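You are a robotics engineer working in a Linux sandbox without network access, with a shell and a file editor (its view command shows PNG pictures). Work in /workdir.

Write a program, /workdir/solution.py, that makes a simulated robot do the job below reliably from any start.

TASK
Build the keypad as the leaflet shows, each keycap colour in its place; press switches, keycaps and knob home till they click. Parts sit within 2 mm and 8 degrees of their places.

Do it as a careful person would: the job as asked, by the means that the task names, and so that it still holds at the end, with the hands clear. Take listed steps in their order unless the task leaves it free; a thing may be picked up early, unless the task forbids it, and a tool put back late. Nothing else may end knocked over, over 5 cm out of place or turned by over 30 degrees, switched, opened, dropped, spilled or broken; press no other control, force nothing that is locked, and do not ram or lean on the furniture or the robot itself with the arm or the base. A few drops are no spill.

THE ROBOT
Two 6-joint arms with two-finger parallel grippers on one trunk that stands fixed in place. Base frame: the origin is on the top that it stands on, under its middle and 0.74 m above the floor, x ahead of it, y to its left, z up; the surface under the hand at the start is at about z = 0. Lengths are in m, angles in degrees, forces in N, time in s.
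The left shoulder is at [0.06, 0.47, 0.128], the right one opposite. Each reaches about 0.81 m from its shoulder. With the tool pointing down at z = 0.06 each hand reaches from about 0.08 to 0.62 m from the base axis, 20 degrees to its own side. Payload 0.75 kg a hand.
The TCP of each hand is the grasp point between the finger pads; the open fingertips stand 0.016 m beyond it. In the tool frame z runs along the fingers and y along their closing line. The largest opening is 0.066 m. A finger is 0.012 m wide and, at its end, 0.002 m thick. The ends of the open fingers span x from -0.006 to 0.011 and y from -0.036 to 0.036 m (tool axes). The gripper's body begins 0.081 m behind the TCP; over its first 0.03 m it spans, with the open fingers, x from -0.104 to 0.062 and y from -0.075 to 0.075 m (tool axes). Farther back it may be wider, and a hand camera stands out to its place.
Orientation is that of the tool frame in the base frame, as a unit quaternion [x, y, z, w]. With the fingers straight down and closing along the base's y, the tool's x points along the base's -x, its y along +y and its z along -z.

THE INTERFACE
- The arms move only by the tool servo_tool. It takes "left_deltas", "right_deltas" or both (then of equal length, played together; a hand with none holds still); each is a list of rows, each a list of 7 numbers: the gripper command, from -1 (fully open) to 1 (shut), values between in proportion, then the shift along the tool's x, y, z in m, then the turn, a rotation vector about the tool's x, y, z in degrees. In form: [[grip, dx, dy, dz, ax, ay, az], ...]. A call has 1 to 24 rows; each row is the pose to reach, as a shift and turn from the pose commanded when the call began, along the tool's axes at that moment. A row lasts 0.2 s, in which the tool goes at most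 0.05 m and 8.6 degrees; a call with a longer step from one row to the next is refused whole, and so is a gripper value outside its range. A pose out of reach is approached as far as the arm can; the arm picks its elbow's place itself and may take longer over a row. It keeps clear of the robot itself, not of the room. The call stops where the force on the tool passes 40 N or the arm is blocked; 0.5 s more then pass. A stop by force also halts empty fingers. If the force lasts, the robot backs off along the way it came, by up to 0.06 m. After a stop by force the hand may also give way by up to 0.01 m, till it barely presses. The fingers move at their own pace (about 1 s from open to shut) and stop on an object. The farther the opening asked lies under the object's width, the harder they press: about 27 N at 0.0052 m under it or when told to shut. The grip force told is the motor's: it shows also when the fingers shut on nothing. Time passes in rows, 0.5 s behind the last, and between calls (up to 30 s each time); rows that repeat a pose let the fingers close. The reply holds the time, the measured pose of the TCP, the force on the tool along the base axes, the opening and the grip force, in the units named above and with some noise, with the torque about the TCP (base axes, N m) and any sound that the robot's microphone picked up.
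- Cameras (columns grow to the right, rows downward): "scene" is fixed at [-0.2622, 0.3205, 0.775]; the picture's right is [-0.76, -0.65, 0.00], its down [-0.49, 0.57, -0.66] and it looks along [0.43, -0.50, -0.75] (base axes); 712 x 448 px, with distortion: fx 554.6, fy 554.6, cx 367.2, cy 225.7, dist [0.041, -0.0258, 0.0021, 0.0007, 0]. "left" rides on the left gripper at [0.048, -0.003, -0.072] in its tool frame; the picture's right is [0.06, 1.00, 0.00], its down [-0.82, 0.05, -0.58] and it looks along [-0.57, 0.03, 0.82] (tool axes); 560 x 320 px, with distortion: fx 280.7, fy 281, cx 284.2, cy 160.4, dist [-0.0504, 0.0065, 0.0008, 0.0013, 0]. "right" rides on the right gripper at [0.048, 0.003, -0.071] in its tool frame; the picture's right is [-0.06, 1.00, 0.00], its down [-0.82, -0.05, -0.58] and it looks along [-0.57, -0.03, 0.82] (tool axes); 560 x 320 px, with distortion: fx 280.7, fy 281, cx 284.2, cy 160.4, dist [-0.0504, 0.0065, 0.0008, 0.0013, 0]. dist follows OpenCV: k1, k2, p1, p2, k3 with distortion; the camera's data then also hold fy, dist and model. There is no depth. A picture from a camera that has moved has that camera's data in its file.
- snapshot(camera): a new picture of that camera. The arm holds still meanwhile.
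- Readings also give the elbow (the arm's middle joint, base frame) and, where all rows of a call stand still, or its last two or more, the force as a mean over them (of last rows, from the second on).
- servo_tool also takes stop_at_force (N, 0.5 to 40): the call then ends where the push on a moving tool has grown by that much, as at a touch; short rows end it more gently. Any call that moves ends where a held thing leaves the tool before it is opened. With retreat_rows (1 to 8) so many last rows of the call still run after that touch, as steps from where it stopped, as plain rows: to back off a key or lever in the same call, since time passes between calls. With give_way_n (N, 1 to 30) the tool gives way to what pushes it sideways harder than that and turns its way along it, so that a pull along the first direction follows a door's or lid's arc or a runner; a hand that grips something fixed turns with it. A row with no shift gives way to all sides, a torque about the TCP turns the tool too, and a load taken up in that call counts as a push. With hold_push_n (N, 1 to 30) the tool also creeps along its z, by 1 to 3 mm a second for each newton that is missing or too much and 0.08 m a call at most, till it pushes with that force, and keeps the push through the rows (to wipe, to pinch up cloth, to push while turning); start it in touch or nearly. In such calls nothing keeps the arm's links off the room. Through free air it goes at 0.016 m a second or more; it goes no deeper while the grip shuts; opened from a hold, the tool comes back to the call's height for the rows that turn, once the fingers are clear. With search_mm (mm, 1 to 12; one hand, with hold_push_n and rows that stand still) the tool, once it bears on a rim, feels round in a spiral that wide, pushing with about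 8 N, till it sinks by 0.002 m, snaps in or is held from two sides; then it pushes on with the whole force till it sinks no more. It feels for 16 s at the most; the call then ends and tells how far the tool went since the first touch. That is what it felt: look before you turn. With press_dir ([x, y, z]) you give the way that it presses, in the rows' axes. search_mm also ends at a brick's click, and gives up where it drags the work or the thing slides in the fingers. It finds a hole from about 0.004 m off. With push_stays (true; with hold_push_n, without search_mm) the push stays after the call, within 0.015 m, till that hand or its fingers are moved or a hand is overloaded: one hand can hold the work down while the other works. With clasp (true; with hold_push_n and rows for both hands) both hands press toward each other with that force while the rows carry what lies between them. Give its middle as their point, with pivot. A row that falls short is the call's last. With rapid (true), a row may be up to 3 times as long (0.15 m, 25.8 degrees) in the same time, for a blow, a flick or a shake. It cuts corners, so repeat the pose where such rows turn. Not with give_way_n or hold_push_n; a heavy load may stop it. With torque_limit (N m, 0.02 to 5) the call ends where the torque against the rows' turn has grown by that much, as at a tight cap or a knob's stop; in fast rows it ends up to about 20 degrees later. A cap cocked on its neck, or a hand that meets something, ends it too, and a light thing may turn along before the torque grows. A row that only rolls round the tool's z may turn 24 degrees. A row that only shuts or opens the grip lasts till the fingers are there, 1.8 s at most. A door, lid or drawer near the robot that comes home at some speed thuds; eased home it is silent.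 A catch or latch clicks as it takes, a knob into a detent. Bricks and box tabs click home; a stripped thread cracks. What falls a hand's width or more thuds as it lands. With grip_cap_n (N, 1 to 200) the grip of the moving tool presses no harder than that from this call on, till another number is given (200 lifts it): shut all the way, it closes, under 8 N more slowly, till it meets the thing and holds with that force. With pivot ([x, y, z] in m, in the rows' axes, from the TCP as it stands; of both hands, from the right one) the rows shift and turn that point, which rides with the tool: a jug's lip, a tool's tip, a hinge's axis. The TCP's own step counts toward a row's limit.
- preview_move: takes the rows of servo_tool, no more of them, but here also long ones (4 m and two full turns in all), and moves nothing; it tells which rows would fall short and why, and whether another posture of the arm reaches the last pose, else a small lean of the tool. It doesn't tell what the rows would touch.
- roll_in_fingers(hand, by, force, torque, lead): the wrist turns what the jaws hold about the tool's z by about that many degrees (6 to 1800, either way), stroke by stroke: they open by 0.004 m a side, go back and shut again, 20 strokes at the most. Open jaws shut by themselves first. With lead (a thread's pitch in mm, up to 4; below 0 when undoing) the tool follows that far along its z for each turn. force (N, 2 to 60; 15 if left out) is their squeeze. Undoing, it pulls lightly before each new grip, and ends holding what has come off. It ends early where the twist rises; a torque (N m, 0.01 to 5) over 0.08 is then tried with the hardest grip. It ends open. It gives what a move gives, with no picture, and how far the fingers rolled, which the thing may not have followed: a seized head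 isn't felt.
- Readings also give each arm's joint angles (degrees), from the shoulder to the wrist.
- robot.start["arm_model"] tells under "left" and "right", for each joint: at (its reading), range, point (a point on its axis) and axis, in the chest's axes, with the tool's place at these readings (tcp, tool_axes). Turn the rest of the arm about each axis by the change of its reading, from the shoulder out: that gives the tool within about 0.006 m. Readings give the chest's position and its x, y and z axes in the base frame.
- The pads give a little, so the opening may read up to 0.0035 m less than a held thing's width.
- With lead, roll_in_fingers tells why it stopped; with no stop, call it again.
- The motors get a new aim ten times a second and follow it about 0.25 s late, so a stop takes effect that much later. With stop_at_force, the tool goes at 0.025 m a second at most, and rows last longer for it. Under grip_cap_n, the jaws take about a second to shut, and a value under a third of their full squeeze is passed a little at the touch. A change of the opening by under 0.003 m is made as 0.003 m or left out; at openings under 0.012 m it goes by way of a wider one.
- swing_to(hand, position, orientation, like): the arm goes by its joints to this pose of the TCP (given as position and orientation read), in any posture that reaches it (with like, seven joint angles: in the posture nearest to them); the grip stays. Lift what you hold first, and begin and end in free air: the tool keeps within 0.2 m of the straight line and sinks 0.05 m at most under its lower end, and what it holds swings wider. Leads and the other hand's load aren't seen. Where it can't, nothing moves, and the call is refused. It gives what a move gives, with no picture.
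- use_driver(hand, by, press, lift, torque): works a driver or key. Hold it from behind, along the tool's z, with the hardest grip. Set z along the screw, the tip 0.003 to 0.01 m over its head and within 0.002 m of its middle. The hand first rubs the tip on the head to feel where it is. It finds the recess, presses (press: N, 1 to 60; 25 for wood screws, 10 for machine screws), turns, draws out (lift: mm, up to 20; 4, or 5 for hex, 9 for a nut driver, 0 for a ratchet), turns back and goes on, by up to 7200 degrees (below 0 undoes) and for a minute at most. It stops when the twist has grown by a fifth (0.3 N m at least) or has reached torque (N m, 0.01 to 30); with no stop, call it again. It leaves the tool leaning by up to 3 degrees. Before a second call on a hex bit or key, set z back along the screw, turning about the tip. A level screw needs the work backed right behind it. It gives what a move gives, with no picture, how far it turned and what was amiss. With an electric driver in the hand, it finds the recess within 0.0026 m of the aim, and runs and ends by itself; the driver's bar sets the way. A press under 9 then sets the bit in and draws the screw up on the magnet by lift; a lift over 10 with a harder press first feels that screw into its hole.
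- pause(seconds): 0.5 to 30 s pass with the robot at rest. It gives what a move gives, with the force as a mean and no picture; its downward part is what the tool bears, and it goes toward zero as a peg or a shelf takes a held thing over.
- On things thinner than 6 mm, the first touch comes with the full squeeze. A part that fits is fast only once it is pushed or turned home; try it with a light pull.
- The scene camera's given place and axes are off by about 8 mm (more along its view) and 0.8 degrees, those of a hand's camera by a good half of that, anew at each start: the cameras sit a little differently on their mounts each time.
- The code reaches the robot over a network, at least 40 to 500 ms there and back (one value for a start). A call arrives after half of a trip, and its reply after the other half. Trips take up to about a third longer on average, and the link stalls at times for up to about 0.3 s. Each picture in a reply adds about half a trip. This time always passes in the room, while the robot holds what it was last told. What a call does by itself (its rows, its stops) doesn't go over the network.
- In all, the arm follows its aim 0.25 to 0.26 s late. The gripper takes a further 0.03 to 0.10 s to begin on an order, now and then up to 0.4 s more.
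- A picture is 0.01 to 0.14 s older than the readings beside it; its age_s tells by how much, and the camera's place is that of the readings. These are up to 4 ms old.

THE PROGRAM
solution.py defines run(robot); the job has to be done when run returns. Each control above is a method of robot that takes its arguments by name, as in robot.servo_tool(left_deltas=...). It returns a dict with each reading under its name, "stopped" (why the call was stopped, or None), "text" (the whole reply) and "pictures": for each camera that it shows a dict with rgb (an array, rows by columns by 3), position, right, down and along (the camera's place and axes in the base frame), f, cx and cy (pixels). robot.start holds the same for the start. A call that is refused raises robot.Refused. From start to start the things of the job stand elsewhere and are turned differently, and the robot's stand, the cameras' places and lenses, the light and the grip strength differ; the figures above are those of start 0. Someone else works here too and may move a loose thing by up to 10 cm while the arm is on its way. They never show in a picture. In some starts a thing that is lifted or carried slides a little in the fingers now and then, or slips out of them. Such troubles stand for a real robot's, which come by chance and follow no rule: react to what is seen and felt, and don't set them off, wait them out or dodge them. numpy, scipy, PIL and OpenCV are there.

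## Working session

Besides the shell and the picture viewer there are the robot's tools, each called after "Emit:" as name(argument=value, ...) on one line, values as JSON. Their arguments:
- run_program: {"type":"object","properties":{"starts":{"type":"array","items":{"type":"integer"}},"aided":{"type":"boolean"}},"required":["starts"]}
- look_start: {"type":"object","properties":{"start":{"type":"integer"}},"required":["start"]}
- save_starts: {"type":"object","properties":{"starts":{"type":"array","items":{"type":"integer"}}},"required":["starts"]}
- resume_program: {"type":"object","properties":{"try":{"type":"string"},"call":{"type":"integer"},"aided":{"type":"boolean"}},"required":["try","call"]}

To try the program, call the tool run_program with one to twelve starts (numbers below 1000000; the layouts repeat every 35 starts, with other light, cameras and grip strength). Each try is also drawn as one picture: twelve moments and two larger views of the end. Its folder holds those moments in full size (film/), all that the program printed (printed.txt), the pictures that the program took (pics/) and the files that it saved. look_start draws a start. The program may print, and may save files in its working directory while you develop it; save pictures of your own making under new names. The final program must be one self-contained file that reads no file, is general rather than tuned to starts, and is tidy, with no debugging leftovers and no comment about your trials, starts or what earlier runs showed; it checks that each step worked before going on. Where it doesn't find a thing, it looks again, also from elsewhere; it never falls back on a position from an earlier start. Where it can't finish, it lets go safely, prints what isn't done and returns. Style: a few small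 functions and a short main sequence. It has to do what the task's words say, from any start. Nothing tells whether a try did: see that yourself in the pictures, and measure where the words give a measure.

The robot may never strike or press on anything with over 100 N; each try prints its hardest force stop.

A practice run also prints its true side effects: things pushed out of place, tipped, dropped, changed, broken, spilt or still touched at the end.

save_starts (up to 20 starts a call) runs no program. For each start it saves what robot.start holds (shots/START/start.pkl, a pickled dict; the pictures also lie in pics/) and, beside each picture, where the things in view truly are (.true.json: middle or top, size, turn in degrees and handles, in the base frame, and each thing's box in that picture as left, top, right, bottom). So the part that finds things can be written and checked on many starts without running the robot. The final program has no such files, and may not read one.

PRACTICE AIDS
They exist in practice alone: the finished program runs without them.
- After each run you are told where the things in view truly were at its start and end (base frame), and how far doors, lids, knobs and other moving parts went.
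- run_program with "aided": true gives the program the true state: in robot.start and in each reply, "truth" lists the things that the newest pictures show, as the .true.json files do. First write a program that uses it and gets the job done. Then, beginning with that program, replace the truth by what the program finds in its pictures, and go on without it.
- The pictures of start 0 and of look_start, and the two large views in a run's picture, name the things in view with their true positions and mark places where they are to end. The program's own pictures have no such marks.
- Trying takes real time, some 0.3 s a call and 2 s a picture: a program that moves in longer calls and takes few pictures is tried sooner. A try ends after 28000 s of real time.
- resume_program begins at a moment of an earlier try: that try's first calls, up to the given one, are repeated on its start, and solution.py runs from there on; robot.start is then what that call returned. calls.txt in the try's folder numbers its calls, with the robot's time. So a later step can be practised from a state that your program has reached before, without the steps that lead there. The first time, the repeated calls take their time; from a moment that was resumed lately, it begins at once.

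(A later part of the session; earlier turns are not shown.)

```bash
cd /workdir && cat src/30_vision.py src/40_arm.py
```

```text
# ---------------------------------------------------------------- pictures

DIRECTIONS = 12


def camera_pose(picture):
    axes = np.array([picture["right"], picture["down"], picture["along"]]).T
    return pose(picture["position"], Rotation.from_matrix(axes).as_matrix())


def sample(image, pixels):
    pixels = np.asarray(pixels, np.float32)
    return cv2.remap(image, pixels[..., 0], pixels[..., 1], cv2.INTER_CUBIC, borderMode=cv2.BORDER_REPLICATE)


def edge_maps(image, clear):
    """For each of several directions across an edge: how clearly each pixel shows such an edge."""
    smooth = cv2.GaussianBlur(image, (0, 0), 0.8)
    across, down = cv2.Sobel(smooth, -1, 1, 0) / 8, cv2.Sobel(smooth, -1, 0, 1) / 8
    total = np.sum(across ** 2 + down ** 2, axis=2)
    angles = np.arange(DIRECTIONS) * np.pi / DIRECTIONS
    shares = [np.sum((across * np.cos(a) + down * np.sin(a)) ** 2, axis=2) / (total + 1e-3) for a in angles]
    strength = np.sqrt(total) / (np.sqrt(total) + 8)
    return [np.where(clear, share ** 4 * strength - 0.27 * strength, 0).astype(np.float32) for share in shares]


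def shifted_scores(maps, pixels, normals, low, size):
    """How well edge points match the maps at every shift from low on, as a table of that size."""
    bins = np.round(np.arctan2(normals[:, 1], normals[:, 0]) * DIRECTIONS / np.pi).astype(int) % DIRECTIONS
    scores = np.zeros((size[1], size[0]), np.float32)
    height, width = maps[0].shape
    for (u, v), direction in zip(np.round(pixels + low).astype(int), bins):
        left, top, right, bottom = max(u, 0), max(v, 0), min(u + size[0], width), min(v + size[1], height)
        if left < right and top < bottom:
            scores[top - v:bottom - v, left - u:right - u] += maps[direction][top:bottom, left:right]
    return scores


class Shot:
    """A picture from a hand's camera, with the joint readings that go with it."""

    def __init__(self, arm, picture):
        self.arm = arm
        self.image = picture["rgb"].astype(np.float32)
        self.focal, self.centre = np.array([picture["f"], picture["fy"]]), np.array([picture["cx"], picture["cy"]])
        self.distortion = picture["dist"]
        self.q = arm.q
        self.clear = np.zeros(self.image.shape[:2], np.uint8)
        self.clear[3:-3, 3:-3] = 1
        self._maps = None

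    def camera(self, state=None):
        return self.arm.camera(self.q, state)

    def project(self, points):
        k1, k2, p1, p2, _ = self.distortion
        x, y = np.moveaxis(np.clip(points[..., :2] / np.maximum(points[..., 2:], 0.01), -1.6, 1.6), -1, 0)
        r2 = x * x + y * y
        gain = 1 + k1 * r2 + k2 * r2 * r2
        bent = (x * gain + 2 * p1 * x * y + p2 * (r2 + 2 * x * x), y * gain + p1 * (r2 + 2 * y * y) + 2 * p2 * x * y)
        return np.stack(bent, axis=-1) * self.focal + self.centre

    def shows(self, pixels):
        u, v = np.moveaxis(np.clip(np.round(pixels).astype(int), 0, np.array(self.clear.shape[::-1]) - 1), -1, 0)
        return self.clear[v, u] > 0

    def cover(self, polygon, border=5):
        polygon = [np.round(polygon).astype(np.int32)]
        cv2.fillPoly(self.clear, polygon, 0)
        cv2.polylines(self.clear, polygon, True, 0, border)
        self._maps = None

    def cover_solid(self, view, corners, border=5):
        """Covers the convex solid with these corners, which it samples, as they may lie behind the camera."""
        points = apply(view, (corners[:, None] + (corners - corners[:, None]) * np.linspace(0, 1, 9)[:, None, None, None]).reshape(-1, 3))
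        pixels = self.project(points[points[:, 2] > 0.02]).astype(np.float32)
        if len(pixels):
            self.cover(cv2.convexHull(pixels)[:, 0], border)

    def cover_fingers(self):
        for side in (-1, 1):
            corners = finger_outline(self.arm.width, side)
            pixels = self.project(apply(inverse(self.arm.mount()), corners * MM))
            flank, _, _, inner = pixels
            below = inner + 3 * (inner - pixels[2])
            self.cover(np.r_[[flank + (600 * side, 0)], pixels, [below, below + (900 * side, 0)]], border=7)

    def maps(self):
        if self._maps is None:
            self._maps = edge_maps(self.image, self.clear > 0)
        return self._maps

    def trace(self, shape, view):
        """Where a shape's points fall, the directions across their edges, and which are unhidden."""
        points = apply(view, shape.points)
        pixels = self.project(points)
        along = self.project(points + shape.along @ view[:3, :3].T * MM) - pixels
        lengths = np.linalg.norm(along, axis=1)
        broadside = lengths * points[:, 2] > 0.2 * MM * self.focal[0]
        normals = along[:, ::-1] * (1, -1) / (lengths[:, None] + 1e-9)
        return pixels, normals, broadside & shape.unhidden(inverse(view)[:3, 3])

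    def nearest_edges(self, pixels, normals, reach):
        """How far along its normal the clearest edge lies from each pixel, and its contrast."""
        steps = np.arange(-reach - 1.5, reach + 1.6, 0.5)
        lines = pixels[:, None] + normals[:, None] * steps[:, None]
        sideways = normals[:, None, ::-1] * (1, -1)
        colours = sum(sample(self.image, lines + sideways * side) for side in (-1, 0, 1)) / 3
        contrast = np.linalg.norm(colours[:, 4:] - colours[:, :-4], axis=2)
        before, middle, after, steps = contrast[:, :-2], contrast[:, 1:-1], contrast[:, 2:], steps[3:-3]
        merit = ((middle >= before) & (middle >= after)) * np.minimum(middle, 40) * np.exp(-(steps / reach) ** 2)
        best = np.arange(len(pixels)), merit.argmax(axis=1)
        bend = np.minimum(before[best] - 2 * middle[best] + after[best], -1e-6)
        offsets = steps[best[1]] + np.clip(0.25 * (before[best] - after[best]) / bend, -0.5, 0.5)
        return offsets, np.where(merit[best] > 0, middle[best], 0)


# ---------------------------------------------------------------- fitting shapes

class Fit:
    """A shape's pose in a picture: the expected view, bent by a twist until its edges match."""

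    PIXEL_NOISE, EDGE_BIAS = 0.3, 0.2

    def __init__(self, shot, shape, view, prior, twist, reaches=(3.5, 2.5, 2.0, 1.5, 1.5)):
        self.twist, self.covariance, self.support, self.matched = twist, prior, 0.0, 0
        certainty = np.linalg.inv(prior)
        for reach in reaches:
            self.view = view @ from_twist(self.twist)
            pixels, normals, seen = shot.trace(shape, self.view)
            seen &= shot.shows(pixels)
            if seen.sum() < 8:
                self.support, self.matched = 0.0, 0
                return
            offsets, contrast = shot.nearest_edges(pixels[seen], normals[seen], reach)
            slopes = self.slopes(shot, shape.points[seen], normals[seen])
            misses = offsets
            for _ in range(3):
                weights = self.weights(shape.edge_of[seen], contrast, misses / (0.3 * reach))
                self.covariance = np.linalg.inv(slopes.T @ (slopes * weights[:, None]) + certainty)
                step = self.covariance @ (slopes.T @ (weights * offsets) - certainty @ self.twist)
                misses = offsets - slopes @ step
            self.view = self.view @ from_twist(step)
            self.twist = to_twist(inverse(view) @ self.view)
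        hits, marked = (np.abs(misses) < 0.8) & (contrast > 10), shape.marked[seen]
        self.matched, self.support = hits.sum(), (hits.mean() + hits[marked].sum() / max(marked.sum(), 4)) / 2

    def slopes(self, shot, points, normals):
        """How far each edge point moves across its edge for each component of a twist."""
        placed = apply(self.view, points)
        pull = np.c_[normals, -np.sum(normals * placed[:, :2], axis=1) / placed[:, 2]] * shot.focal[0] / placed[:, 2:]
        pull = pull @ self.view[:3, :3]
        return np.c_[pull, np.cross(points, pull)]

    def weights(self, edge_of, contrast, misses):
        """Faint and stray points count less, and the points of one edge share an error."""
        weights = np.clip((contrast - 6) / 20, 0, 1) / (1 + misses ** 2) ** 2 / self.PIXEL_NOISE ** 2
        return weights / (1 + np.bincount(edge_of, weights)[edge_of] * self.EDGE_BIAS ** 2)


def rough_twists(shot, shape, view, prior, tries=40, keep=3):
    """The twists within the prior at which the shape lies best on the picture's edges."""
    pixels, _, seen = shot.trace(shape, view)
    inside = np.all((pixels > -30) & (pixels < np.array(shot.clear.shape[::-1]) + 30), axis=1) & seen
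    if inside.sum() < 8:
        return []
    middle = shape.points[inside].mean(axis=0)
    slide = np.array([shot.project(apply(view @ from_twist(step), middle)) for step in np.eye(6) * 1e-5])
    slide = (slide - shot.project(apply(view, middle))).T / 1e-5
    spread = slide @ prior @ slide.T
    to_shift = prior @ slide.T @ np.linalg.inv(spread)
    reach = int(min(3.5 * np.sqrt(spread.diagonal().max()) + 2, 60))
    shifts = np.mgrid[-reach:reach + 1, -reach:reach + 1][::-1].reshape(2, -1).T
    unlikely = 0.002 * inside.sum() * np.sum(shifts @ np.linalg.inv(spread + np.eye(2)) * shifts, axis=1)
    draws = np.random.default_rng(0).multivariate_normal(np.zeros(6), 1.5 * prior, tries)
    found = []
    for twist in [np.zeros(6), *(draws - draws @ slide.T @ to_shift.T)]:
        pixels, normals, seen = shot.trace(shape, view @ from_twist(twist))
        scores = shifted_scores(shot.maps(), pixels[seen], normals[seen], -reach, (2 * reach + 1,) * 2).ravel() - unlikely
        start = view @ from_twist(twist + to_shift @ shifts[scores.argmax()])
        wanted = shot.project(apply(view @ from_twist(twist), middle)) + shifts[scores.argmax()]
        start[:2, 3] += (wanted - shot.project(apply(start, middle))) * apply(start, middle)[2] / shot.focal
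        found.append((scores.max(), to_twist(inverse(view) @ start)))
    return [twist for _, twist in sorted(found, key=lambda item: -item[0])[:keep]]


def best_fit(shot, shape, view, prior, tries=12):
    starts = [np.zeros(6)] + rough_twists(shot, shape, view, prior, tries)
    return max((Fit(shot, shape, view, prior, twist) for twist in starts), key=lambda fit: fit.matched * fit.support)


# ---------------------------------------------------------------- what is known

class Estimate:
    """One Kalman filter for the errors of both arms and the places of all things."""

    def __init__(self):
        self.mean, self.covariance = np.zeros(0), np.zeros((0, 0))

    def add(self, spread):
        index = len(self.mean) + np.arange(len(spread))
        self.mean, self.covariance = np.pad(self.mean, (0, len(spread))), np.pad(self.covariance, (0, len(spread)))
        self.blur(index, spread)
        return index

    def blur(self, index, spread):
        self.covariance[index, index] += np.square(spread)

    def restart(self, index, spread):
        self.mean[index] = self.covariance[index] = self.covariance[:, index] = 0
        self.blur(index, spread)

    def predict(self, placing, index):
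        """A pose that depends on these entries, the covariance of its twist, and that with all entries."""
        expected = placing(self.mean)
        back, slopes = inverse(expected), np.zeros((6, len(self.mean)))
        for entry in index:
            change = back @ placing(self.mean + 1e-6 * (np.arange(len(self.mean)) == entry))
            slopes[:, entry] = np.r_[change[:3, 3], change[2, 1], change[0, 2], change[1, 0]] / 1e-6
        return expected, slopes @ self.covariance @ slopes.T, self.covariance @ slopes.T

    def correct(self, prior, link, twist, posterior):
        gain = link @ np.linalg.inv(prior)
        self.mean = self.mean + gain @ twist
        self.covariance = self.covariance - gain @ (prior - posterior) @ gain.T


def spread(sideways, height, lean, turn):
    """Standard deviations for a twist, from mm and degrees."""
    return np.array([sideways * MM, sideways * MM, height * MM, lean * DEG, lean * DEG, turn * DEG])


class Thing:
    """Something with a known shape, placed in the base frame or, while held, in a tool's frame."""

    SLACK = np.diag(spread(0.1, 0.2, 0.15, 0.05) ** 2)

    def __init__(self, estimate, shape, fewest_points=15):
        self.estimate, self.shape, self.fewest_points = estimate, shape, fewest_points
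        self.index = estimate.add(np.zeros(6))
        self.origin, self.holder = np.eye(4), None

    def put(self, origin, doubt, holder=None):
        self.origin, self.holder = origin, holder
        self.estimate.restart(self.index, doubt)

    def place(self, state=None):
        return self.origin @ from_twist((self.estimate.mean if state is None else state)[self.index])

    def expected_in(self, shot):
        def view(state):
            camera = shot.arm.mount(state) if self.holder else shot.camera(state)
            return inverse(camera) @ self.place(state)

        view, prior, link = self.estimate.predict(view, np.r_[shot.arm.index, self.index])
        return view, prior + self.SLACK, link

    def observe(self, shot, support=0.6, tries=12):
        """Learns from the thing's look in a picture; gives the fit, or None if it is not where expected."""
        view, prior, link = self.expected_in(shot)
        fit = best_fit(shot, self.shape, view, prior, tries)
        if fit.support < support or fit.matched < self.fewest_points or fit.twist @ np.linalg.solve(prior, fit.twist) > 40:
            return None
        self.estimate.correct(prior, link, fit.twist, fit.covariance)
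        return fit


# ---------------------------------------------------------------- the arms

OPENING = 0.066
LIGHT, GENTLE, FIRM = 3, 6, 200


class Blocked(Exception):
    """An arm could not get to where it was sent."""


class Slipped(Exception):
    """The part in the hand has left the fingers."""


class Arm:
    """One arm. Poses are true ones; joint angles are those that the motors read."""

    ROW_SHIFT, ROW_TURN, MOST_ROWS = 0.035, 8.0 * DEG, 24
    OFFSETS = np.array([1.2, 1.2, 1.2, 2.0, 2.0, 2.5]) * DEG
    FLEX = np.array([3.0, 2.0, 1.0]) * DEG
    MOUNT = spread(4, 6, 0.5, 0.5)
    STIFFNESS = np.array([56, 345, 295, 13, 48, 13.5])

    def __init__(self, robot, side, estimate):
        self.robot, self.side, self.estimate = robot, side, estimate
        self.outward = 1 if side == "left" else -1
        self.shoulder = np.array([0.06, 0.47 * self.outward, 0.128])
        self.index = estimate.add(np.r_[self.OFFSETS, self.FLEX, self.MOUNT])
        self.learnt_lag = np.zeros((2, 6))
        self.grip, self.squeeze, self.q, self.clicks, self.upset = -1.0, FIRM, None, 0, True
        self.read(robot.start)
        self.command = self.q
        self.given_mount = inverse(forward(self.shoulder, self.q)) @ camera_pose(robot.start["pictures"][side])
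        self.mount_readings = []

    # what the readings mean

    def errors(self, q, state=None):
        own = (self.estimate.mean if state is None else state)[self.index]
        fore = np.sin(q[1] + q[2])
        loads = (0.3 * (np.sin(q[1] + 0.2) + fore) - 0.35, fore - 0.95, np.sin(q[1] + q[2] + q[4]))
        return own[:6] + np.insert(own[6:9] * loads, (0, 2, 3), 0)

    def tool(self, q=None, state=None):
        q = self.q if q is None else q
        return forward(self.shoulder, q + self.errors(q, state))

    def mount(self, state=None):
        return self.given_mount @ from_twist((self.estimate.mean if state is None else state)[self.index[9:]])

    def camera(self, q, state=None):
        return self.tool(q, state) @ self.mount(state)

    def joints_for(self, tool):
        q = backward(self.shoulder, tool)
        return q - self.errors(q - self.errors(q))

    def read(self, reply):
        side = self.side
        tool = pose(reply[side + "_position"], Rotation.from_quat(reply[side + "_orientation"]).as_matrix())
        mirror = np.where([1, 0, 0, 1, 0, 1], -self.outward, 1)
        q = fused_joints(self.shoulder, mirror * np.radians(np.delete(reply[side + "_joint angles"], 2)), tool)
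        if self.q is not None:
            moved = min(np.abs(q - self.q)[:5].max(), 0.6) + 0.1 * abs(q[5] - self.q[5])
            self.estimate.blur(self.index[:6], np.full(6, 0.1 * DEG * np.sqrt(moved)))
        self.q, self.width = q, reply[side + "_gripper_width"]
        self.force, self.pinch = np.array(reply[side + "_wrist_force"]), reply[side + "_finger_force"]
        self.clicks += "heard: snap" in reply["text"]

    def snapshot(self):
        """A picture; its camera's place is read back into joint angles by the usual offset between the two."""
        reply = self.robot.snapshot(camera=self.side)
        picture, self.clicks = reply["pictures"][self.side], self.clicks + ("heard: snap" in reply["text"])
        tool = camera_pose(picture) @ inverse(self.given_mount)
        self.mount_readings.append(to_twist(inverse(forward(self.shoulder, self.q)) @ tool))
        self.q = backward(self.shoulder, tool @ inverse(from_twist(np.median(self.mount_readings, axis=0))))
        return Shot(self, picture)

    def look(self):
        shot = self.snapshot()
        shot.cover_fingers()
        return shot

    # moving

    def lag(self, q, direction):
        """How far each joint stays from its command after turning in a direction (+1, -1, or 0 at rest)."""
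        reach = 0.3 * (np.sin(q[1] + 0.2) + np.sin(q[1] + q[2]))
        usual = np.array([[-0.22, 1.7 * reach - 0.75, -0.3, -0.3, -0.3, -0.3], [0.25, 4.8 * reach, 0.8, 0.3, 0.35, 0.3]])
        forth, back = usual * DEG + self.learnt_lag
        return (forth + back + direction * (forth - back)) / 2

    def rows(self, commands):
        back = inverse(forward(self.shoulder, self.command))
        twists = [to_twist(back @ forward(self.shoulder, q)) for q in commands]
        return [[self.grip, *twist[:3].tolist(), *np.degrees(twist[3:]).tolist()] for twist in twists]

    def send(self, commands):
        """Plays joint commands, one a row; tells whether all were played."""
        for first in range(0, len(commands), self.MOST_ROWS):
            batch = commands[first:first + self.MOST_ROWS]
            reply = self.robot.servo_tool(**{self.side + "_deltas": self.rows(batch)}, grip_cap_n=self.squeeze)
            self.read(reply)
            self.command = batch[-1]
            if reply["stopped"] or "out of reach" in reply["text"]:
                self.command, self.upset = self.q, True
                if "left the tool" in reply["text"]:
                    raise Slipped()
                return False
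        return True

    def short_rows(self, commands):
        """Asks the robot which of these commands, counted from 1, it would not follow."""
        text = self.robot.preview_move(**{self.side + "_deltas": self.rows(commands)})["text"]
        short = re.search(r"fall short: row ([\d, ]+)", text)
        return [int(row) for row in re.findall(r"\d+", short[1])] if short else []

    def can_follow(self, route):
        commands = self.commands(route, self.ROW_SHIFT)[0]
        return not self.short_rows(commands[::-1][::1 + len(commands) // self.MOST_ROWS][::-1])

    def can_reach(self, tool, force):
        """Whether the robot would let the tool come down to a pose, push there with a force, and rise again."""
        above, near, there = (self.joints_for(raised(tool, height)) for height in (0.12, 0.025, 0))
        commands = [*np.linspace(self.command, above, 7)[1:], near, self.pushing(there, force),
                    *(q - self.lag(q, -self.sinking(q).clip(-1, 1)) for q in (there, near))]
        return max(self.short_rows(commands), default=0) < 8

    def steps(self, start, end, shift):
        """Joint angles from start to end, in steps that fit a row."""
        marks = [forward(self.shoulder, q) for q in np.linspace(start, end, 5)]
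        twists = np.array([to_twist(inverse(a) @ b) for a, b in zip(marks, marks[1:])])
        need = max(np.linalg.norm(twists[:, :3], axis=1).max() / shift, np.linalg.norm(twists[:, 3:], axis=1).max() / self.ROW_TURN)
        return list(np.linspace(start, end, int(4.2 * need) + 2)[1:])

    def commands(self, route, shift):
        """Commands that lead each joint along a route by its friction and ease into the end; also each joint's last direction."""
        path = [self.q]
        for goal in route:
            path += self.steps(path[-1], goal, shift)
        path[-1:] = [path[-2] + (path[-1] - path[-2]) * share for share in (0.6, 0.9, 1.0)]
        direction, commands, anchor = np.zeros(6), [self.command], self.q
        for q in path[1:]:
            turned = np.abs(q - anchor) > 0.03 * DEG
            direction, anchor = np.where(turned, np.sign(q - anchor), direction), np.where(turned, q, anchor)
            commands += self.steps(commands[-1], q - self.lag(q, direction), 0.047)
        return commands[1:], direction

    def follow(self, route, shift=ROW_SHIFT):
        """Goes through joint angles; tells whether it got to the last."""
        start, (commands, direction) = self.q, self.commands(route, shift)
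        arrived = self.send(commands)
        if arrived:
            self.learn_lag(direction, np.abs(route[-1] - start), self.q - route[-1])
        return arrived

    def learn_lag(self, direction, travel, miss):
        gain = np.where(travel > 0.3 * DEG, 0.7, 0.4) * (np.abs(miss) < 1.5 * DEG)
        self.learnt_lag += gain * miss * np.array([np.where(direction == sign, 1, 0.25) for sign in (1, -1)])

    def move(self, tool, shift=0.012):
        """A short, straight move."""
        return self.follow([self.joints_for(tool)], shift)

    def sinking(self, q):
        """How the joints turn for each metre that the tool goes straight down."""
        return np.linalg.solve(jacobian(self.shoulder, q), np.r_[-forward(self.shoulder, q)[2, :3], 0, 0, 0])

    def pushing(self, q, force):
        """The command that makes the fingertips push straight down with a force."""
        push = -force * forward(self.shoulder, q)[2, :3]
        give = jacobian(self.shoulder, q).T @ np.r_[push, np.cross(TIPS, push)] / self.STIFFNESS
        return q - self.lag(q, self.sinking(q).clip(-1, 1)) + give

    def lower(self, by):
        """Lowers the command without turning it, which the motors follow most smoothly, bears down a little and eases off."""
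        start, deepest = forward(self.shoulder, self.command), by + min(3.5 * MM, 8 / (self.STIFFNESS @ self.sinking(self.q) ** 2))
        depths = np.r_[np.linspace(0, deepest, 7)[1:], deepest, deepest, deepest, by]
        self.send([backward(self.shoulder, raised(start, -depth)) for depth in depths])

    def relax(self):
        """Commands the place where the arm is, so that it pushes on nothing."""
        self.send(self.steps(self.command, self.q - self.lag(self.q, 0), 0.01))

    def press(self):
        """Pushes straight down on what the hand touches, harder and harder, until it clicks or the force is at its limit."""
        clicks = self.clicks
        for force in (8, 13, 18, 23, 28):
            rows = self.steps(self.command, self.pushing(self.q, force), 0.004)
            played = self.send(rows + rows[-1:] * 2)
            note("  push", force, self.force, played)
            if not played or self.clicks > clicks or np.linalg.norm(self.force) > 31:
                break
        self.relax()

    def set_opening(self, width):
        self.grip = float(np.clip(1 - 2 * width / OPENING, -1, 1))

    def open_to(self, width):
        self.set_opening(width)
        self.send([self.command])

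    def shut(self, squeeze):
        """Closes the fingers until they hold with that many newtons, while the arm keeps its place."""
        self.relax()
        self.grip, self.squeeze = 1.0, squeeze
        for _ in range(3):
            before = self.width
            self.send([self.command])
            if self.pinch > squeeze / 2 or before - self.width < 0.3 * MM:
                break

    def resync(self):
        """After a stop the robot's commanded pose is unknown; in free air, this sets it anew."""
        tool = forward(self.shoulder, self.command)
        quaternion = Rotation.from_matrix(tool[:3, :3]).as_quat()
        try:
            self.read(self.robot.swing_to(hand=self.side, position=tool[:3, 3].tolist(), orientation=quaternion.tolist()))
        except self.robot.Refused:
            self.command = self.q
        self.upset = False

    def calibrate_mount(self):
        """Finds where the camera truly sits, from the look of the fingers."""
        fingers = Thing(self.estimate, None)
        fingers.put(np.eye(4), np.zeros(6), holder=self)
        for width in (0.02, 0.044, OPENING):
            self.open_to(width)
            fingers.shape = fingers_shape(self.width)
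            fingers.observe(self.snapshot(), tries=40)
```

```bash
cd /workdir && cat src/50_room.py src/55_finding.py
```

```text
# ---------------------------------------------------------------- keeping clear

CRUISE = 0.058
BODY = np.array([(x, side * y, z) for side in (-1, 1) for x, y, z in (
    (-104, 22, -85), (-65, 22, -85), (-104, 22, -125), (62, 20, -68), (62, 20, -110), (25, 75, -81), (-25, 75, -81),
    (25, 40, -81), (-25, 40, -81), (25, 75, -111), (-25, 75, -111), (35, 35, -200), (-35, 35, -200))]) * MM
FINGER_POINTS = np.array([(x, side * y, z) for side in (-1, 1) for low, high, back, z in (
    (-3, 9, 2.5, 16), (-6, 10, 6, 8), (-8, 11, 9, 1), (-11, 13, 13, -8), (-14, 14, 17, -16), (-17, 15, 27, -29), (-20, 15, 38, -42))
    for x in (low, (low + high) / 2, high) for y in (0.01, back)]) * MM
LEAFLET_LEAN, LEAFLET_WIDTH, LEAFLET_HEIGHT = 27 * DEG, 0.42, 0.265


def tips_at(point, yaw, tilt=0.0):
    """The tool pose that has the fingertips at a point."""
    return pointing_down(point, yaw, tilt) @ pose(-TIPS)


def lifted(tool, height):
    return raised(tool, max(0.0, height - apply(tool, TIPS)[2]))


def hand_points(tool, opening):
    return apply(tool, np.r_[BODY, FINGER_POINTS + np.sign(FINGER_POINTS) * (0, opening / 2, 0)])


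def before_leaflet(points, half_width):
    """How far points keep from a leaflet, in the frame of the middle of its foot."""
    x, y, z = points.T
    return np.max([z * np.sin(LEAFLET_LEAN) - x * np.cos(LEAFLET_LEAN), z - LEAFLET_HEIGHT, np.abs(y) - half_width], axis=0).min()


class Room:
    """What the arms must keep clear of: their own bases, the mast, the wall, the leaflets and the table."""

    MOST_SWING = 75.5 * DEG
    BERTH = 0.03

    def __init__(self):
        self.wall = -0.6
        self.leaflets = [(flat(0.395, 0.0, 0.0), 0.6), (flat(0.415, 0.47, 0.0), 0.275)]

    def margin(self, arm, tool, opening, boxes=(), berth=BERTH):
        """Roughly how many metres a pose has to spare, also from boxes, with a berth around the arm itself."""
        q = arm.joints_for(tool)
        limits = min(self.MOST_SWING + arm.outward * q[0], (50 * DEG - arm.outward * q[0]) * 0.3, 0.1 * min(
            q[2] - 32 * DEG, 176 * DEG - q[2], 75 * DEG - abs(q[3]), q[4] - 15 * DEG, 123 * DEG - q[4], 170 * DEG - abs(q[5])))
        if limits < -0.002:
            return limits
        hand, upper_arm = hand_points(tool, opening), about_z(q[0]) @ about_y(q[1])[:, 2]
        offsets, body = hand - arm.shoulder, hand[:len(BODY)]
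        from_base = np.maximum(np.hypot(*offsets[:, :2].T) - 0.112 + 0.3 * hand[:, 2], hand[:, 2] - 0.085)
        from_arm = np.linalg.norm(offsets - np.outer(np.clip(offsets @ upper_arm, -0.04, 0.3), upper_arm), axis=1) - 0.035
        return min(
            limits, min(from_base.min(), from_arm.min()) - berth, body[:, 2].min() - 0.014,
            np.hypot(hand[:, 0] + 0.2 * hand[:, 2], hand[:, 1]).min() - 0.055,
            min(hand[:, 1].min(), arm.shoulder[1] + 0.3 * upper_arm[1] - 0.03) - self.wall - 0.007,
            *(before_leaflet(apply(inverse(foot), hand), half_width) - 0.006 for foot, half_width in self.leaflets),
            *(np.max(np.abs(apply(inverse(place), hand)) - size - 0.02 * (np.arange(len(hand)) < len(BODY))[:, None] * (1, 1, 0.3),
                     axis=1).min() - 0.002 for place, size in boxes))

    def strain(self, arm, tool, opening, boxes):
        """How awkward it is to come down to a pose; infinite if that can't be done."""
        spare = self.margin(arm, lifted(raised(tool, 0.03), CRUISE), opening, berth=0)
        if spare > 0:
            spare = min(spare, self.margin(arm, tool, opening, boxes, berth=0))
        if spare <= 0:
            return np.inf
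        q, cramped = arm.joints_for(tool), max(0, -self.margin(arm, tool, opening))
        return max(0, 60 * DEG - q[2]) + 0.5 * abs(q[3]) + 0.05 * abs(q[5]) + 100 * max(0, 0.004 - spare) + 15 * cramped

    def allows(self, arm, tool, opening, force):
        """Within the berth, the robot has the last word on whether it keeps clear of itself."""
        return self.margin(arm, tool, opening, berth=self.BERTH + force * MM) > 0 or arm.can_reach(tool, force)

    def vantage(self, arm, point, distance, slant=0.0, yaw=None):
        """The pose from which the camera sees a point, as nearly as can be at that slant and facing that way."""
        choices = []
        for turn in np.arange(0, 360, 20) * DEG:
            for lean in np.array([0, 12, 24, 36, 48]) * DEG:
                tool = pointing_down(point - distance * about_z(turn) @ (np.sin(lean), 0, -np.cos(lean)), turn, lean - 25 * DEG)
                tool = lifted(tool @ pose(-arm.mount()[:3, 3]), CRUISE)
                if self.margin(arm, tool, OPENING) > 0.002:
                    wrong_way = 0.1 * np.abs(arm.joints_for(tool) - arm.q).max() if yaw is None else 1 - np.cos(turn - yaw)
                    choices.append((abs(lean - slant) + wrong_way, tool))
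        return min(choices, key=lambda choice: choice[0], default=(0, None))[1]

    def level_path(self, arm, corners):
        """Joint angles through the corners, with the fingertips kept from sagging in between."""
        path = [corners[0]]
        for start, end in zip(corners, corners[1:]):
            tools = [arm.tool(q) for q in np.linspace(start, end, 2 + int(np.abs(end - start)[:5].max() / (10 * DEG)))]
            levels = np.linspace(*(max(CRUISE, apply(tool, TIPS)[2]) for tool in (tools[0], tools[-1])), len(tools))
            path += [arm.joints_for(raised(tool, level - apply(tool, TIPS)[2])) for tool, level in zip(tools[1:], levels[1:])]
        return path

    def paths(self, arm, goal, height):
        """Ways to a place above the goal, straight or by a detour at that height; those that stay clearest come first."""
        ways = []
        for ends in sorted({height, CRUISE}, reverse=True):
            start, end = (arm.joints_for(lifted(tool, ends)) for tool in (arm.tool(), goal))
            middle = (start + end) / 2
            ways.append([start, end])
            for reach in (0.33, 0.27, 0.4):
                point = arm.shoulder * (1, 1, 0) + about_z(middle[0]) @ (reach, 0, height)
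                detour = arm.joints_for(tips_at(point, middle[0]))
                ways.append([start, np.r_[detour[:5], middle[5]], end])
                ways.append([start, np.r_[start[0], detour[1:5], start[5]], np.r_[end[0], detour[1:5], end[5]], end])
        return sorted((self.level_path(arm, way) for way in ways),
                      key=lambda path: round(sum(max(0, 0.002 - self.margin(arm, arm.tool(q), arm.width)) for q in path), 3))

    def back_off(self, arm, height):
        """After a stop: rises to a height, and steps toward the middle of the arm's range."""
        outward = arm.tool()[:2, 3] - arm.shoulder[:2]
        step = outward / np.linalg.norm(outward) * np.clip(0.33 - np.linalg.norm(outward), -0.02, 0.02)
        arm.move(lifted(arm.tool(), height - 0.015))
        arm.move(pose((*step, 0)) @ lifted(arm.tool(), height))
        arm.resync()

    def travel(self, arm, goal, height=CRUISE):
        """Rises, crosses and comes down to the goal; if something is in the way, once more higher up."""
        for height in (height, 0.13):
            if arm.upset:
                self.back_off(arm, CRUISE)
            routes = [path + [arm.joints_for(goal)] for path in self.paths(arm, goal, height)]
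            if arm.follow(next((route for route in routes[:7] if arm.can_follow(route)), routes[0])):
                return
        raise Blocked()


# ---------------------------------------------------------------- finding things

WORK_AREA = np.array([[-0.06, -0.60], [0.56, 0.34]])
HUES = {"red": 3, "yellow": 44, "green": 140, "blue": 222, "purple": 272}


class TopView:
    """A picture redrawn from straight above, true to scale for things of one height (mm)."""

    def __init__(self, shot, height, pitch):
        self.pitch = pitch
        x, y = np.meshgrid(*(np.arange(low, high, pitch * MM) for low, high in WORK_AREA.T))
        points = apply(inverse(shot.camera()), np.stack([x, y, np.full_like(x, height * MM)], axis=-1))
        pixels = shot.project(points)
        clear = shot.shows(pixels) & (points[..., 2] > 0.03) & (np.linalg.norm(points, axis=-1) < 0.45)
        left, top, width, depth = cv2.boundingRect(clear.astype(np.uint8)) if clear.sum() > 100 else (0, 0, 9, 9)
        window = np.s_[top:top + depth, left:left + width]
        self.corner, self.size = WORK_AREA[0] + np.array([left, top]) * pitch * MM, (width, depth)
        self.maps = edge_maps(sample(shot.image, pixels[window]), clear[window])

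    def matches(self, rings, yaws, least, apart):
        """The places where outlines lie on the picture's edges, best first."""
        shape, tables = Shape(outline(*rings), spacing=1.6 * self.pitch), []
        for yaw in yaws:
            points, along = shape.points @ about_z(yaw).T / (self.pitch * MM), shape.along @ about_z(yaw).T
            tables.append(shifted_scores(self.maps, points[:, :2], along[:, 1::-1] * (1, -1), 0, self.size) / len(points))
        scores, best = np.max(tables, axis=0), np.argmax(tables, axis=0)
        peaks = (scores > least) & (scores == cv2.dilate(scores, np.ones((int(apart / self.pitch),) * 2)))
        return [flat(*self.corner + np.array([u, v]) * self.pitch * MM, yaws[best[v, u]])
                for v, u in sorted(np.argwhere(peaks), key=lambda peak: -scores[tuple(peak)])]


def fit_at(shot, shape, place, doubt, tries=6):
    return best_fit(shot, shape, inverse(shot.camera()) @ place, np.diag(doubt ** 2), tries)


def levelled(place):
    return flat(*place[:2, 3], heading(place))


def find_case(shot, shape):
    """How many edge points of the case a picture shows, and its place."""
    places = TopView(shot, PLATE, 2.5).matches([rectangle(132, 78, 0)], np.arange(0, 180, 3) * DEG, 0.1, 40)[:3]
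    fits = [fit_at(shot, shape, place @ flat(0, 0, turn), spread(3, 8, 2.5, 2), 10) for place in places for turn in (0, np.pi)]
    return max([(fit.matched * (fit.support > 0.62), levelled(shot.camera() @ fit.view)) for fit in fits],
               key=lambda found: found[0], default=(0, None))


def colours_at(shot, view, points):
    """The colours of those points (mm) that the picture shows, if that is most of them."""
    pixels = shot.project(apply(view, points * MM))
    shown = shot.shows(pixels)
    return sample(shot.image, pixels[shown][None])[0].clip(1) if shown.mean() > 0.55 else np.full((1, 3), np.nan)


def part_name(shot, view, kind):
    """What the colours on its top say that a part of this kind is; None if they don't fit the kind."""
    top, radius = (16, 9) if kind is KNOB else (11, 5.2) if kind is SWITCH else (10, 6)
    rim = np.median(colours_at(shot, view, circle(2 * radius, top)), axis=0)
    middle = np.mean(colours_at(shot, view, np.vstack([circle(size, top) for size in (2, 4, 6)])), axis=0)
    if np.isnan(rim + middle).any():
        return None
    hue, saturation, _ = cv2.cvtColor(np.float32([[rim / 255]]), cv2.COLOR_RGB2HSV)[0, 0]
    shade = min(HUES, key=lambda name: abs((hue - HUES[name] + 180) % 360 - 180)) if saturation > 0.33 else "white"
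    red_middle, darker = middle[0] / middle[1] > 1.3 * rim[0] / rim[1], middle[0] / rim[0]
    if kind is KNOB:
        return "knob" if (shade == "yellow" or rim.min() > 170) and darker > 0.7 else None
    if kind is SWITCH:
        return "switch" if shade == "white" and red_middle else None
    marks = {"white": not red_middle and 0.65 < darker < 0.97, "yellow": darker < 0.92}
    return shade + " keycap" if marks.get(shade, middle.min() > 1.3 * rim.min()) else None


def find_parts(shot):
    """The parts that stand upright in a picture: name, kind, place and how well they fit."""
    top, quarter = TopView(shot, 11, 1.0), np.arange(0, 90, 10) * DEG
    for kind, rings, yaws in ((SWITCH, [square(14.4, 0), square(6.9, 0)], quarter), (CAP, [square(15.5, 0)], quarter),
                              (KNOB, [circle(25.8, 0)], [0.0])):
        for place in top.matches(rings, yaws, 0.24, 25)[:15]:
            ray = place[:3, 3] + (0, 0, 11 * MM) - shot.camera()[:3, 3]
            place = pose(ray * (1, 1, 0) / ray[2] * (kind is KNOB) * 5 * MM) @ place
            if part_name(shot, inverse(shot.camera()) @ place, kind):
                fit = fit_at(shot, kind.shape, place, spread(1, 1.5, 0.3, 4), 3)
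                name = part_name(shot, fit.view, kind)
                if name and fit.support > 0.5:
                    yield name, kind, levelled(shot.camera() @ fit.view), fit.support


def leaflet_outline(count):
    """Points along the foot and the sides of the leaflet, and the directions into the paper."""
    up, across = np.array([np.sin(LEAFLET_LEAN), 0, np.cos(LEAFLET_LEAN)]), np.array([0, 1, 0])
    shares = np.linspace(0.02, 0.98, count)[:, None]
    points = [across * LEAFLET_WIDTH * (shares - 0.5), *(side * across * LEAFLET_WIDTH / 2 + up * 0.25 * shares for side in (-1, 1))]
    return np.vstack(points), np.repeat([up, across, -across], count, axis=0)


def find_leaflet(shots):
    """The middle of the leaflet's foot: where paper begins along all its edges. None if it is not seen."""
    points, inward = leaflet_outline(20)
    places = np.array([flat(x, y, yaw * DEG) for x in np.arange(0.38, 0.56, 0.004) for y in np.arange(-0.32, 0.1, 0.006)
                       for yaw in (-4.5, -3, -1.5, 0, 1.5, 3, 4.5)], np.float32)
    probes = np.c_[np.r_[points + 5 * MM * inward, points - 5 * MM * inward], np.ones(2 * len(points))].astype(np.float32)
    scores, counts = np.zeros((2, len(places), len(points)))
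    for shot in shots:
        seen = np.swapaxes((inverse(shot.camera()).astype(np.float32) @ places @ probes.T)[:, :3], 1, 2)
        pixels = shot.project(seen)
        paper, beside = np.split(np.log(sample(shot.image.min(axis=2) + 10, pixels).clip(1)), 2, axis=1)
        both = np.logical_and(*np.split(shot.shows(pixels) & (seen[..., 2] > 0.03), 2, axis=1))
        scores, counts = scores + both * np.clip(paper - beside, -0.3, 0.3), counts + both
    scores = np.sum(scores / (counts + 0.5), axis=1) / (np.sum(counts > 0, axis=1) + 15)
    note("leaflet", scores.max(), places[scores.argmax()].astype(float), scores[np.abs(places[:, 0, 3] - places[scores.argmax(), 0, 3]) > 0.025].max())
    return places[scores.argmax()].astype(float) if scores.max() > 0.05 else None


def find_wall(shots):
    """The y of the wall on the right, a little beyond where the table's colour ends. None if it is not seen."""
    x, y = np.meshgrid(np.arange(0.18, 0.5, 0.004), np.arange(-0.7, -0.55, 0.002))
    steps, counts = np.zeros((2, len(y) - 4))
    for shot in shots:
        points = apply(inverse(shot.camera()), np.stack([x, y, 0 * x], axis=-1))
        pixels = shot.project(points)
        colours, shown = np.log(sample(shot.image + 10, pixels).clip(1)), shot.shows(pixels) & (points[..., 2] > 0.03)
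        warmth, both = colours[..., 0] - colours[..., 2], shown[4:] & shown[:-4]
        steps, counts = steps + np.sum(both * (warmth[4:] - warmth[:-4]), axis=1), counts + both.sum(axis=1)
    steps /= counts + 3
    note("wall", steps.max(), y[steps.argmax() + 2, 0] * 1000, counts[steps.argmax()])
    return y[steps.argmax() + 2, 0] - 0.02 if steps.max() > 0.15 else None
```

```bash
cd /workdir && cat src/60_bench.py
```

```text
# ---------------------------------------------------------------- the bench

SPOTS = [(x, y) for x, way in ((0.40, 1), (0.25, -1), (0.10, 1)) for y in (-0.45, -0.25, -0.05, 0.15)[::way] if (x, y) != (0.10, -0.45)]
LOOKOUT = 0.25


class Lost(Exception):
    """A thing is not where it was known to be."""

    def __init__(self, thing):
        super().__init__()
        self.thing = thing


class Stuck(Exception):
    """The job can't be taken further."""


class Part(Thing):
    TAKEN, CREPT, SLID = np.array([[1, 0.4, 1, 0.3, 0.5, 1], [0.15, 0.05, 0.15, 0, 0.15, 0.1],
                                   [3, 0.5, 3, 0.5, 10, 5]]) * np.repeat([MM, DEG], 3)

    def __init__(self, estimate, name, kind, place, trust):
        super().__init__(estimate, KEYCAPS.get(name, kind.shape))
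        self.name, self.kind, self.trust, self.hold_known = name, kind, trust, False
        self.size = np.array([kind.width / 2, kind.width / 2, kind.body]) * MM
        self.put(place, spread(5, 0.2, 0.1, 4))

    def recognised(self, shot):
        """Finds the part more exactly in a close picture; tells whether it is there and what it was taken for."""
        fit = self.observe(shot, 0.45, tries=30)
        note("confirm", fit and fit.support, fit and fit.twist[:3] / MM, fit and part_name(shot, fit.view, self.kind))
        return fit is not None and part_name(shot, fit.view, self.kind) == self.name

    def check_hold(self, shot):
        """Finds how the part lies in the fingers: as before, or else where it has slid to."""
        self.estimate.blur(self.index, self.CREPT)
        before = self.place()
        fit = self.observe(shot, tries=2)
        if not fit:
            self.put(before, self.SLID, self.holder)
            fit = self.observe(shot, tries=60)
            note("SLID", fit and fit.support, inverse(before) @ self.place())
            if not fit:
                self.put(before, self.TAKEN, self.holder)
        self.hold_known = fit is not None
        note("hold", fit and fit.support, inverse(self.origin) @ self.place(), self.holder.width * 1000)


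class Bench:
    """The arms and the things on the table, as far as they are known."""

    def __init__(self, robot):
        self.estimate, self.room = Estimate(), Room()
        self.arms = [Arm(robot, side, self.estimate) for side in ("right", "left")]
        self.case, self.case_known = Thing(self.estimate, case_shape(), 45), False
        self.parts, self.seated, self.doubted = [], [], []
        self.arm, self.calibrated = self.arms[0], []

    def boxes(self, but=None):
        """The room taken by the things that stand about, as places and half sizes."""
        found = [(self.case.place(), np.array([66, 39, PLATE]) * MM),
                 (self.case.place() @ in_case(SHAFT, 0), np.array([3, 3, 32]) * MM)]
        found += [(self.case.place() @ in_case(xy, part.kind.home), part.size) for part, xy in self.seated]
        return found + [(part.place(), part.size) for part in self.parts if part is not but and not part.holder]

    def held(self):
        return next((part for part in self.parts if part.holder), None)

    def forget(self, thing):
        if thing is self.case:
            self.case_known = False
        else:
            self.parts.remove(thing)
            self.doubted.append(thing.place())

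    def candidates(self, name):
        """The part in the hand, or else the likeliest parts of that name, as many as are still to go in."""
        wanted = sum(step == name for step, _ in STEPS) - sum(part.name == name for part, _ in self.seated)
        named = sorted((part for part in self.parts if part.name == name), key=lambda part: -part.trust)
        return [self.held()] if self.held() else named[:wanted]

    def add_seated(self, part, xy):
        self.parts.remove(part)
        self.seated.append((part, xy))
        self.case.shape = case_shape([(part.shape, (*xy, part.kind.home)) for part, xy in self.seated])

    # the arms

    def park(self, arm):
        self.room.travel(arm, pointing_down((0.33, 0.44 * arm.outward, 0.2), 0.0), height=0.12)

    def use(self, arm):
        """Makes an arm the working one; at its first use it is calibrated."""
        if arm is not self.arm:
            self.park(self.arm)
            self.arm = arm
        if arm not in self.calibrated:
            self.calibrated.append(arm)
            arm.calibrate_mount()
            if self.case_known and not self.study(self.case, 0.2, 5):
                raise Lost(self.case)

    # looking

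    def look(self):
        """A picture in which the part in the hand, if any, is checked and then covered."""
        shot, part = self.arm.look(), self.held()
        if part:
            if self.arm.width < (part.kind.width - 6) * MM:
                raise Lost(part)
            part.check_hold(shot)
            shot.cover_solid(part.expected_in(shot)[0], np.vstack(part.shape.solids) * MM)
        return shot

    def look_from_above(self, xy, distance, slant=0.0, yaw=None):
        tool = self.room.vantage(self.arm, np.r_[xy, 0.01], distance, slant, yaw)
        if tool is not None:
            with suppress(Blocked):
                self.room.travel(self.arm, tool)
        return self.look()

    def study(self, thing, distance, views):
        """Looks at a thing from several sides, which also calibrates the arm; tells whether it was there."""
        seen = 0
        for view in range(views):
            shot = self.look_from_above(thing.place()[:2, 3], distance, 24 * DEG, heading(self.arm.tool()) + np.pi + 1.3 * (view > 0))
            fit = thing.observe(shot, 0.6, tries=40)
            note("study", fit and fit.support, fit and fit.matched, self.estimate.mean[self.arm.index[:9]] / DEG)
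            seen += fit is not None
            if view == 1 and not seen:
                break
        return seen > views / 2

    def look_at_case(self):
        """Follows the case, which a touch may have nudged."""
        shot = self.look()
        for nudge in (0.3, 4):
            self.estimate.blur(self.case.index, spread(nudge, 0, 0, 0.6 * nudge))
            fit = self.case.observe(shot, 0.55)
            if fit:
                note("case", fit.support, fit.matched, fit.twist[:3] / MM)
                return shot
        raise Lost(self.case)

    def cover_leaflets(self, shot):
        for foot, half_width in self.room.leaflets:
            if half_width < 0.3:
                board = np.array([(z * np.tan(LEAFLET_LEAN), y, z) for z in (0, LEAFLET_HEIGHT) for y in (-half_width, half_width)])
                shot.cover_solid(inverse(shot.camera()) @ foot, board, 1)

    def spot_case(self, shots, views):
        """Takes the likeliest case in these pictures, if a closer look bears it out."""
        found = sorted(((*find_case(shot, self.case.shape), shot) for shot in shots), key=lambda item: -item[0])
        for matched, place, shot in found[:3]:
            note("spot case", matched, place)
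            if matched > 120 and not self.case_known:
                self.case.put(place, spread(25, 0.2, 0.05, 5))
                self.case_known = bool(self.case.observe(shot, 0.6, tries=40)) and self.study(self.case, 0.17, views)

    def spot_parts(self, shots):
        """Adds the parts that these pictures show and that are not known yet."""
        sightings = []
        for shot in shots:
            shot.cover_solid(inverse(shot.camera()) @ self.case.place(), np.r_[rectangle(134, 80, 0), rectangle(134, 80, PLATE),
                                                                               rectangle(114, 60, 37)] * MM, 1)
            sightings += find_parts(shot)
        trusts = [sum(support - 0.5 for other, _, at, support in sightings if other == name and distance_between(at, place) < 0.012)
                  - 0.1 * sum(distance_between(at, place) < 0.018 for at in self.doubted) for name, _, place, _ in sightings]
        for trust, (name, kind, place, _) in sorted(zip(trusts, sightings), key=lambda item: -item[0] - item[1][3]):
            if trust > 0.18 and all(part.holder or distance_between(part.place(), place) > 0.018 for part in self.parts):
                self.parts.append(Part(self.estimate, name, kind, place, trust))
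                note("found", name, trust, place[:2, 3] * 1000)

    def survey(self):
        """Looks over the whole bench: for the case, which calibrates the arm, then for the leaflet and the parts."""
        self.park(self.arms[1])
        self.use(self.arm)
        shots = [self.look_from_above(spot, LOOKOUT) for spot in SPOTS]
        self.spot_case(shots, 4)
        self.search(lambda: self.case_known, self.case.place()[:2, 3], "the keypad case")
        for shot in shots:
            self.case.observe(shot, 0.7)
        foot = find_leaflet(shots)
        if foot is not None:
            self.room.leaflets[0] = (foot, LEAFLET_WIDTH / 2 + 0.004)
        for shot in shots:
            self.cover_leaflets(shot)
        self.room.wall = find_wall(shots) or self.room.wall
        self.spot_parts(shots)

    def search(self, found, near, what):
        """Looks around, first near a place, then everywhere and from other sides, until a thing is found."""
        spots = sorted(SPOTS, key=lambda spot: np.linalg.norm(spot - near))
        views = [(near, LOOKOUT, 0.0, None)] + [(spot, LOOKOUT, 0.0, None) for spot in spots]
        views += [(spot + shift, 0.19, 24 * DEG, yaw) for shift, yaw in ((np.array([0.04, 0.07]), 2.5), (np.array([-0.03, -0.05]), -1.0))
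                  for spot in spots]
        for view in views:
            if found():
                return
            if not self.held():
                self.arm.set_opening(OPENING)
            shot = self.look_from_above(*view)
            self.cover_leaflets(shot)
            if self.case_known:
                self.spot_parts([shot])
            else:
                self.spot_case([shot], 2)
        if not found():
            raise Stuck(what + " was not found")
```

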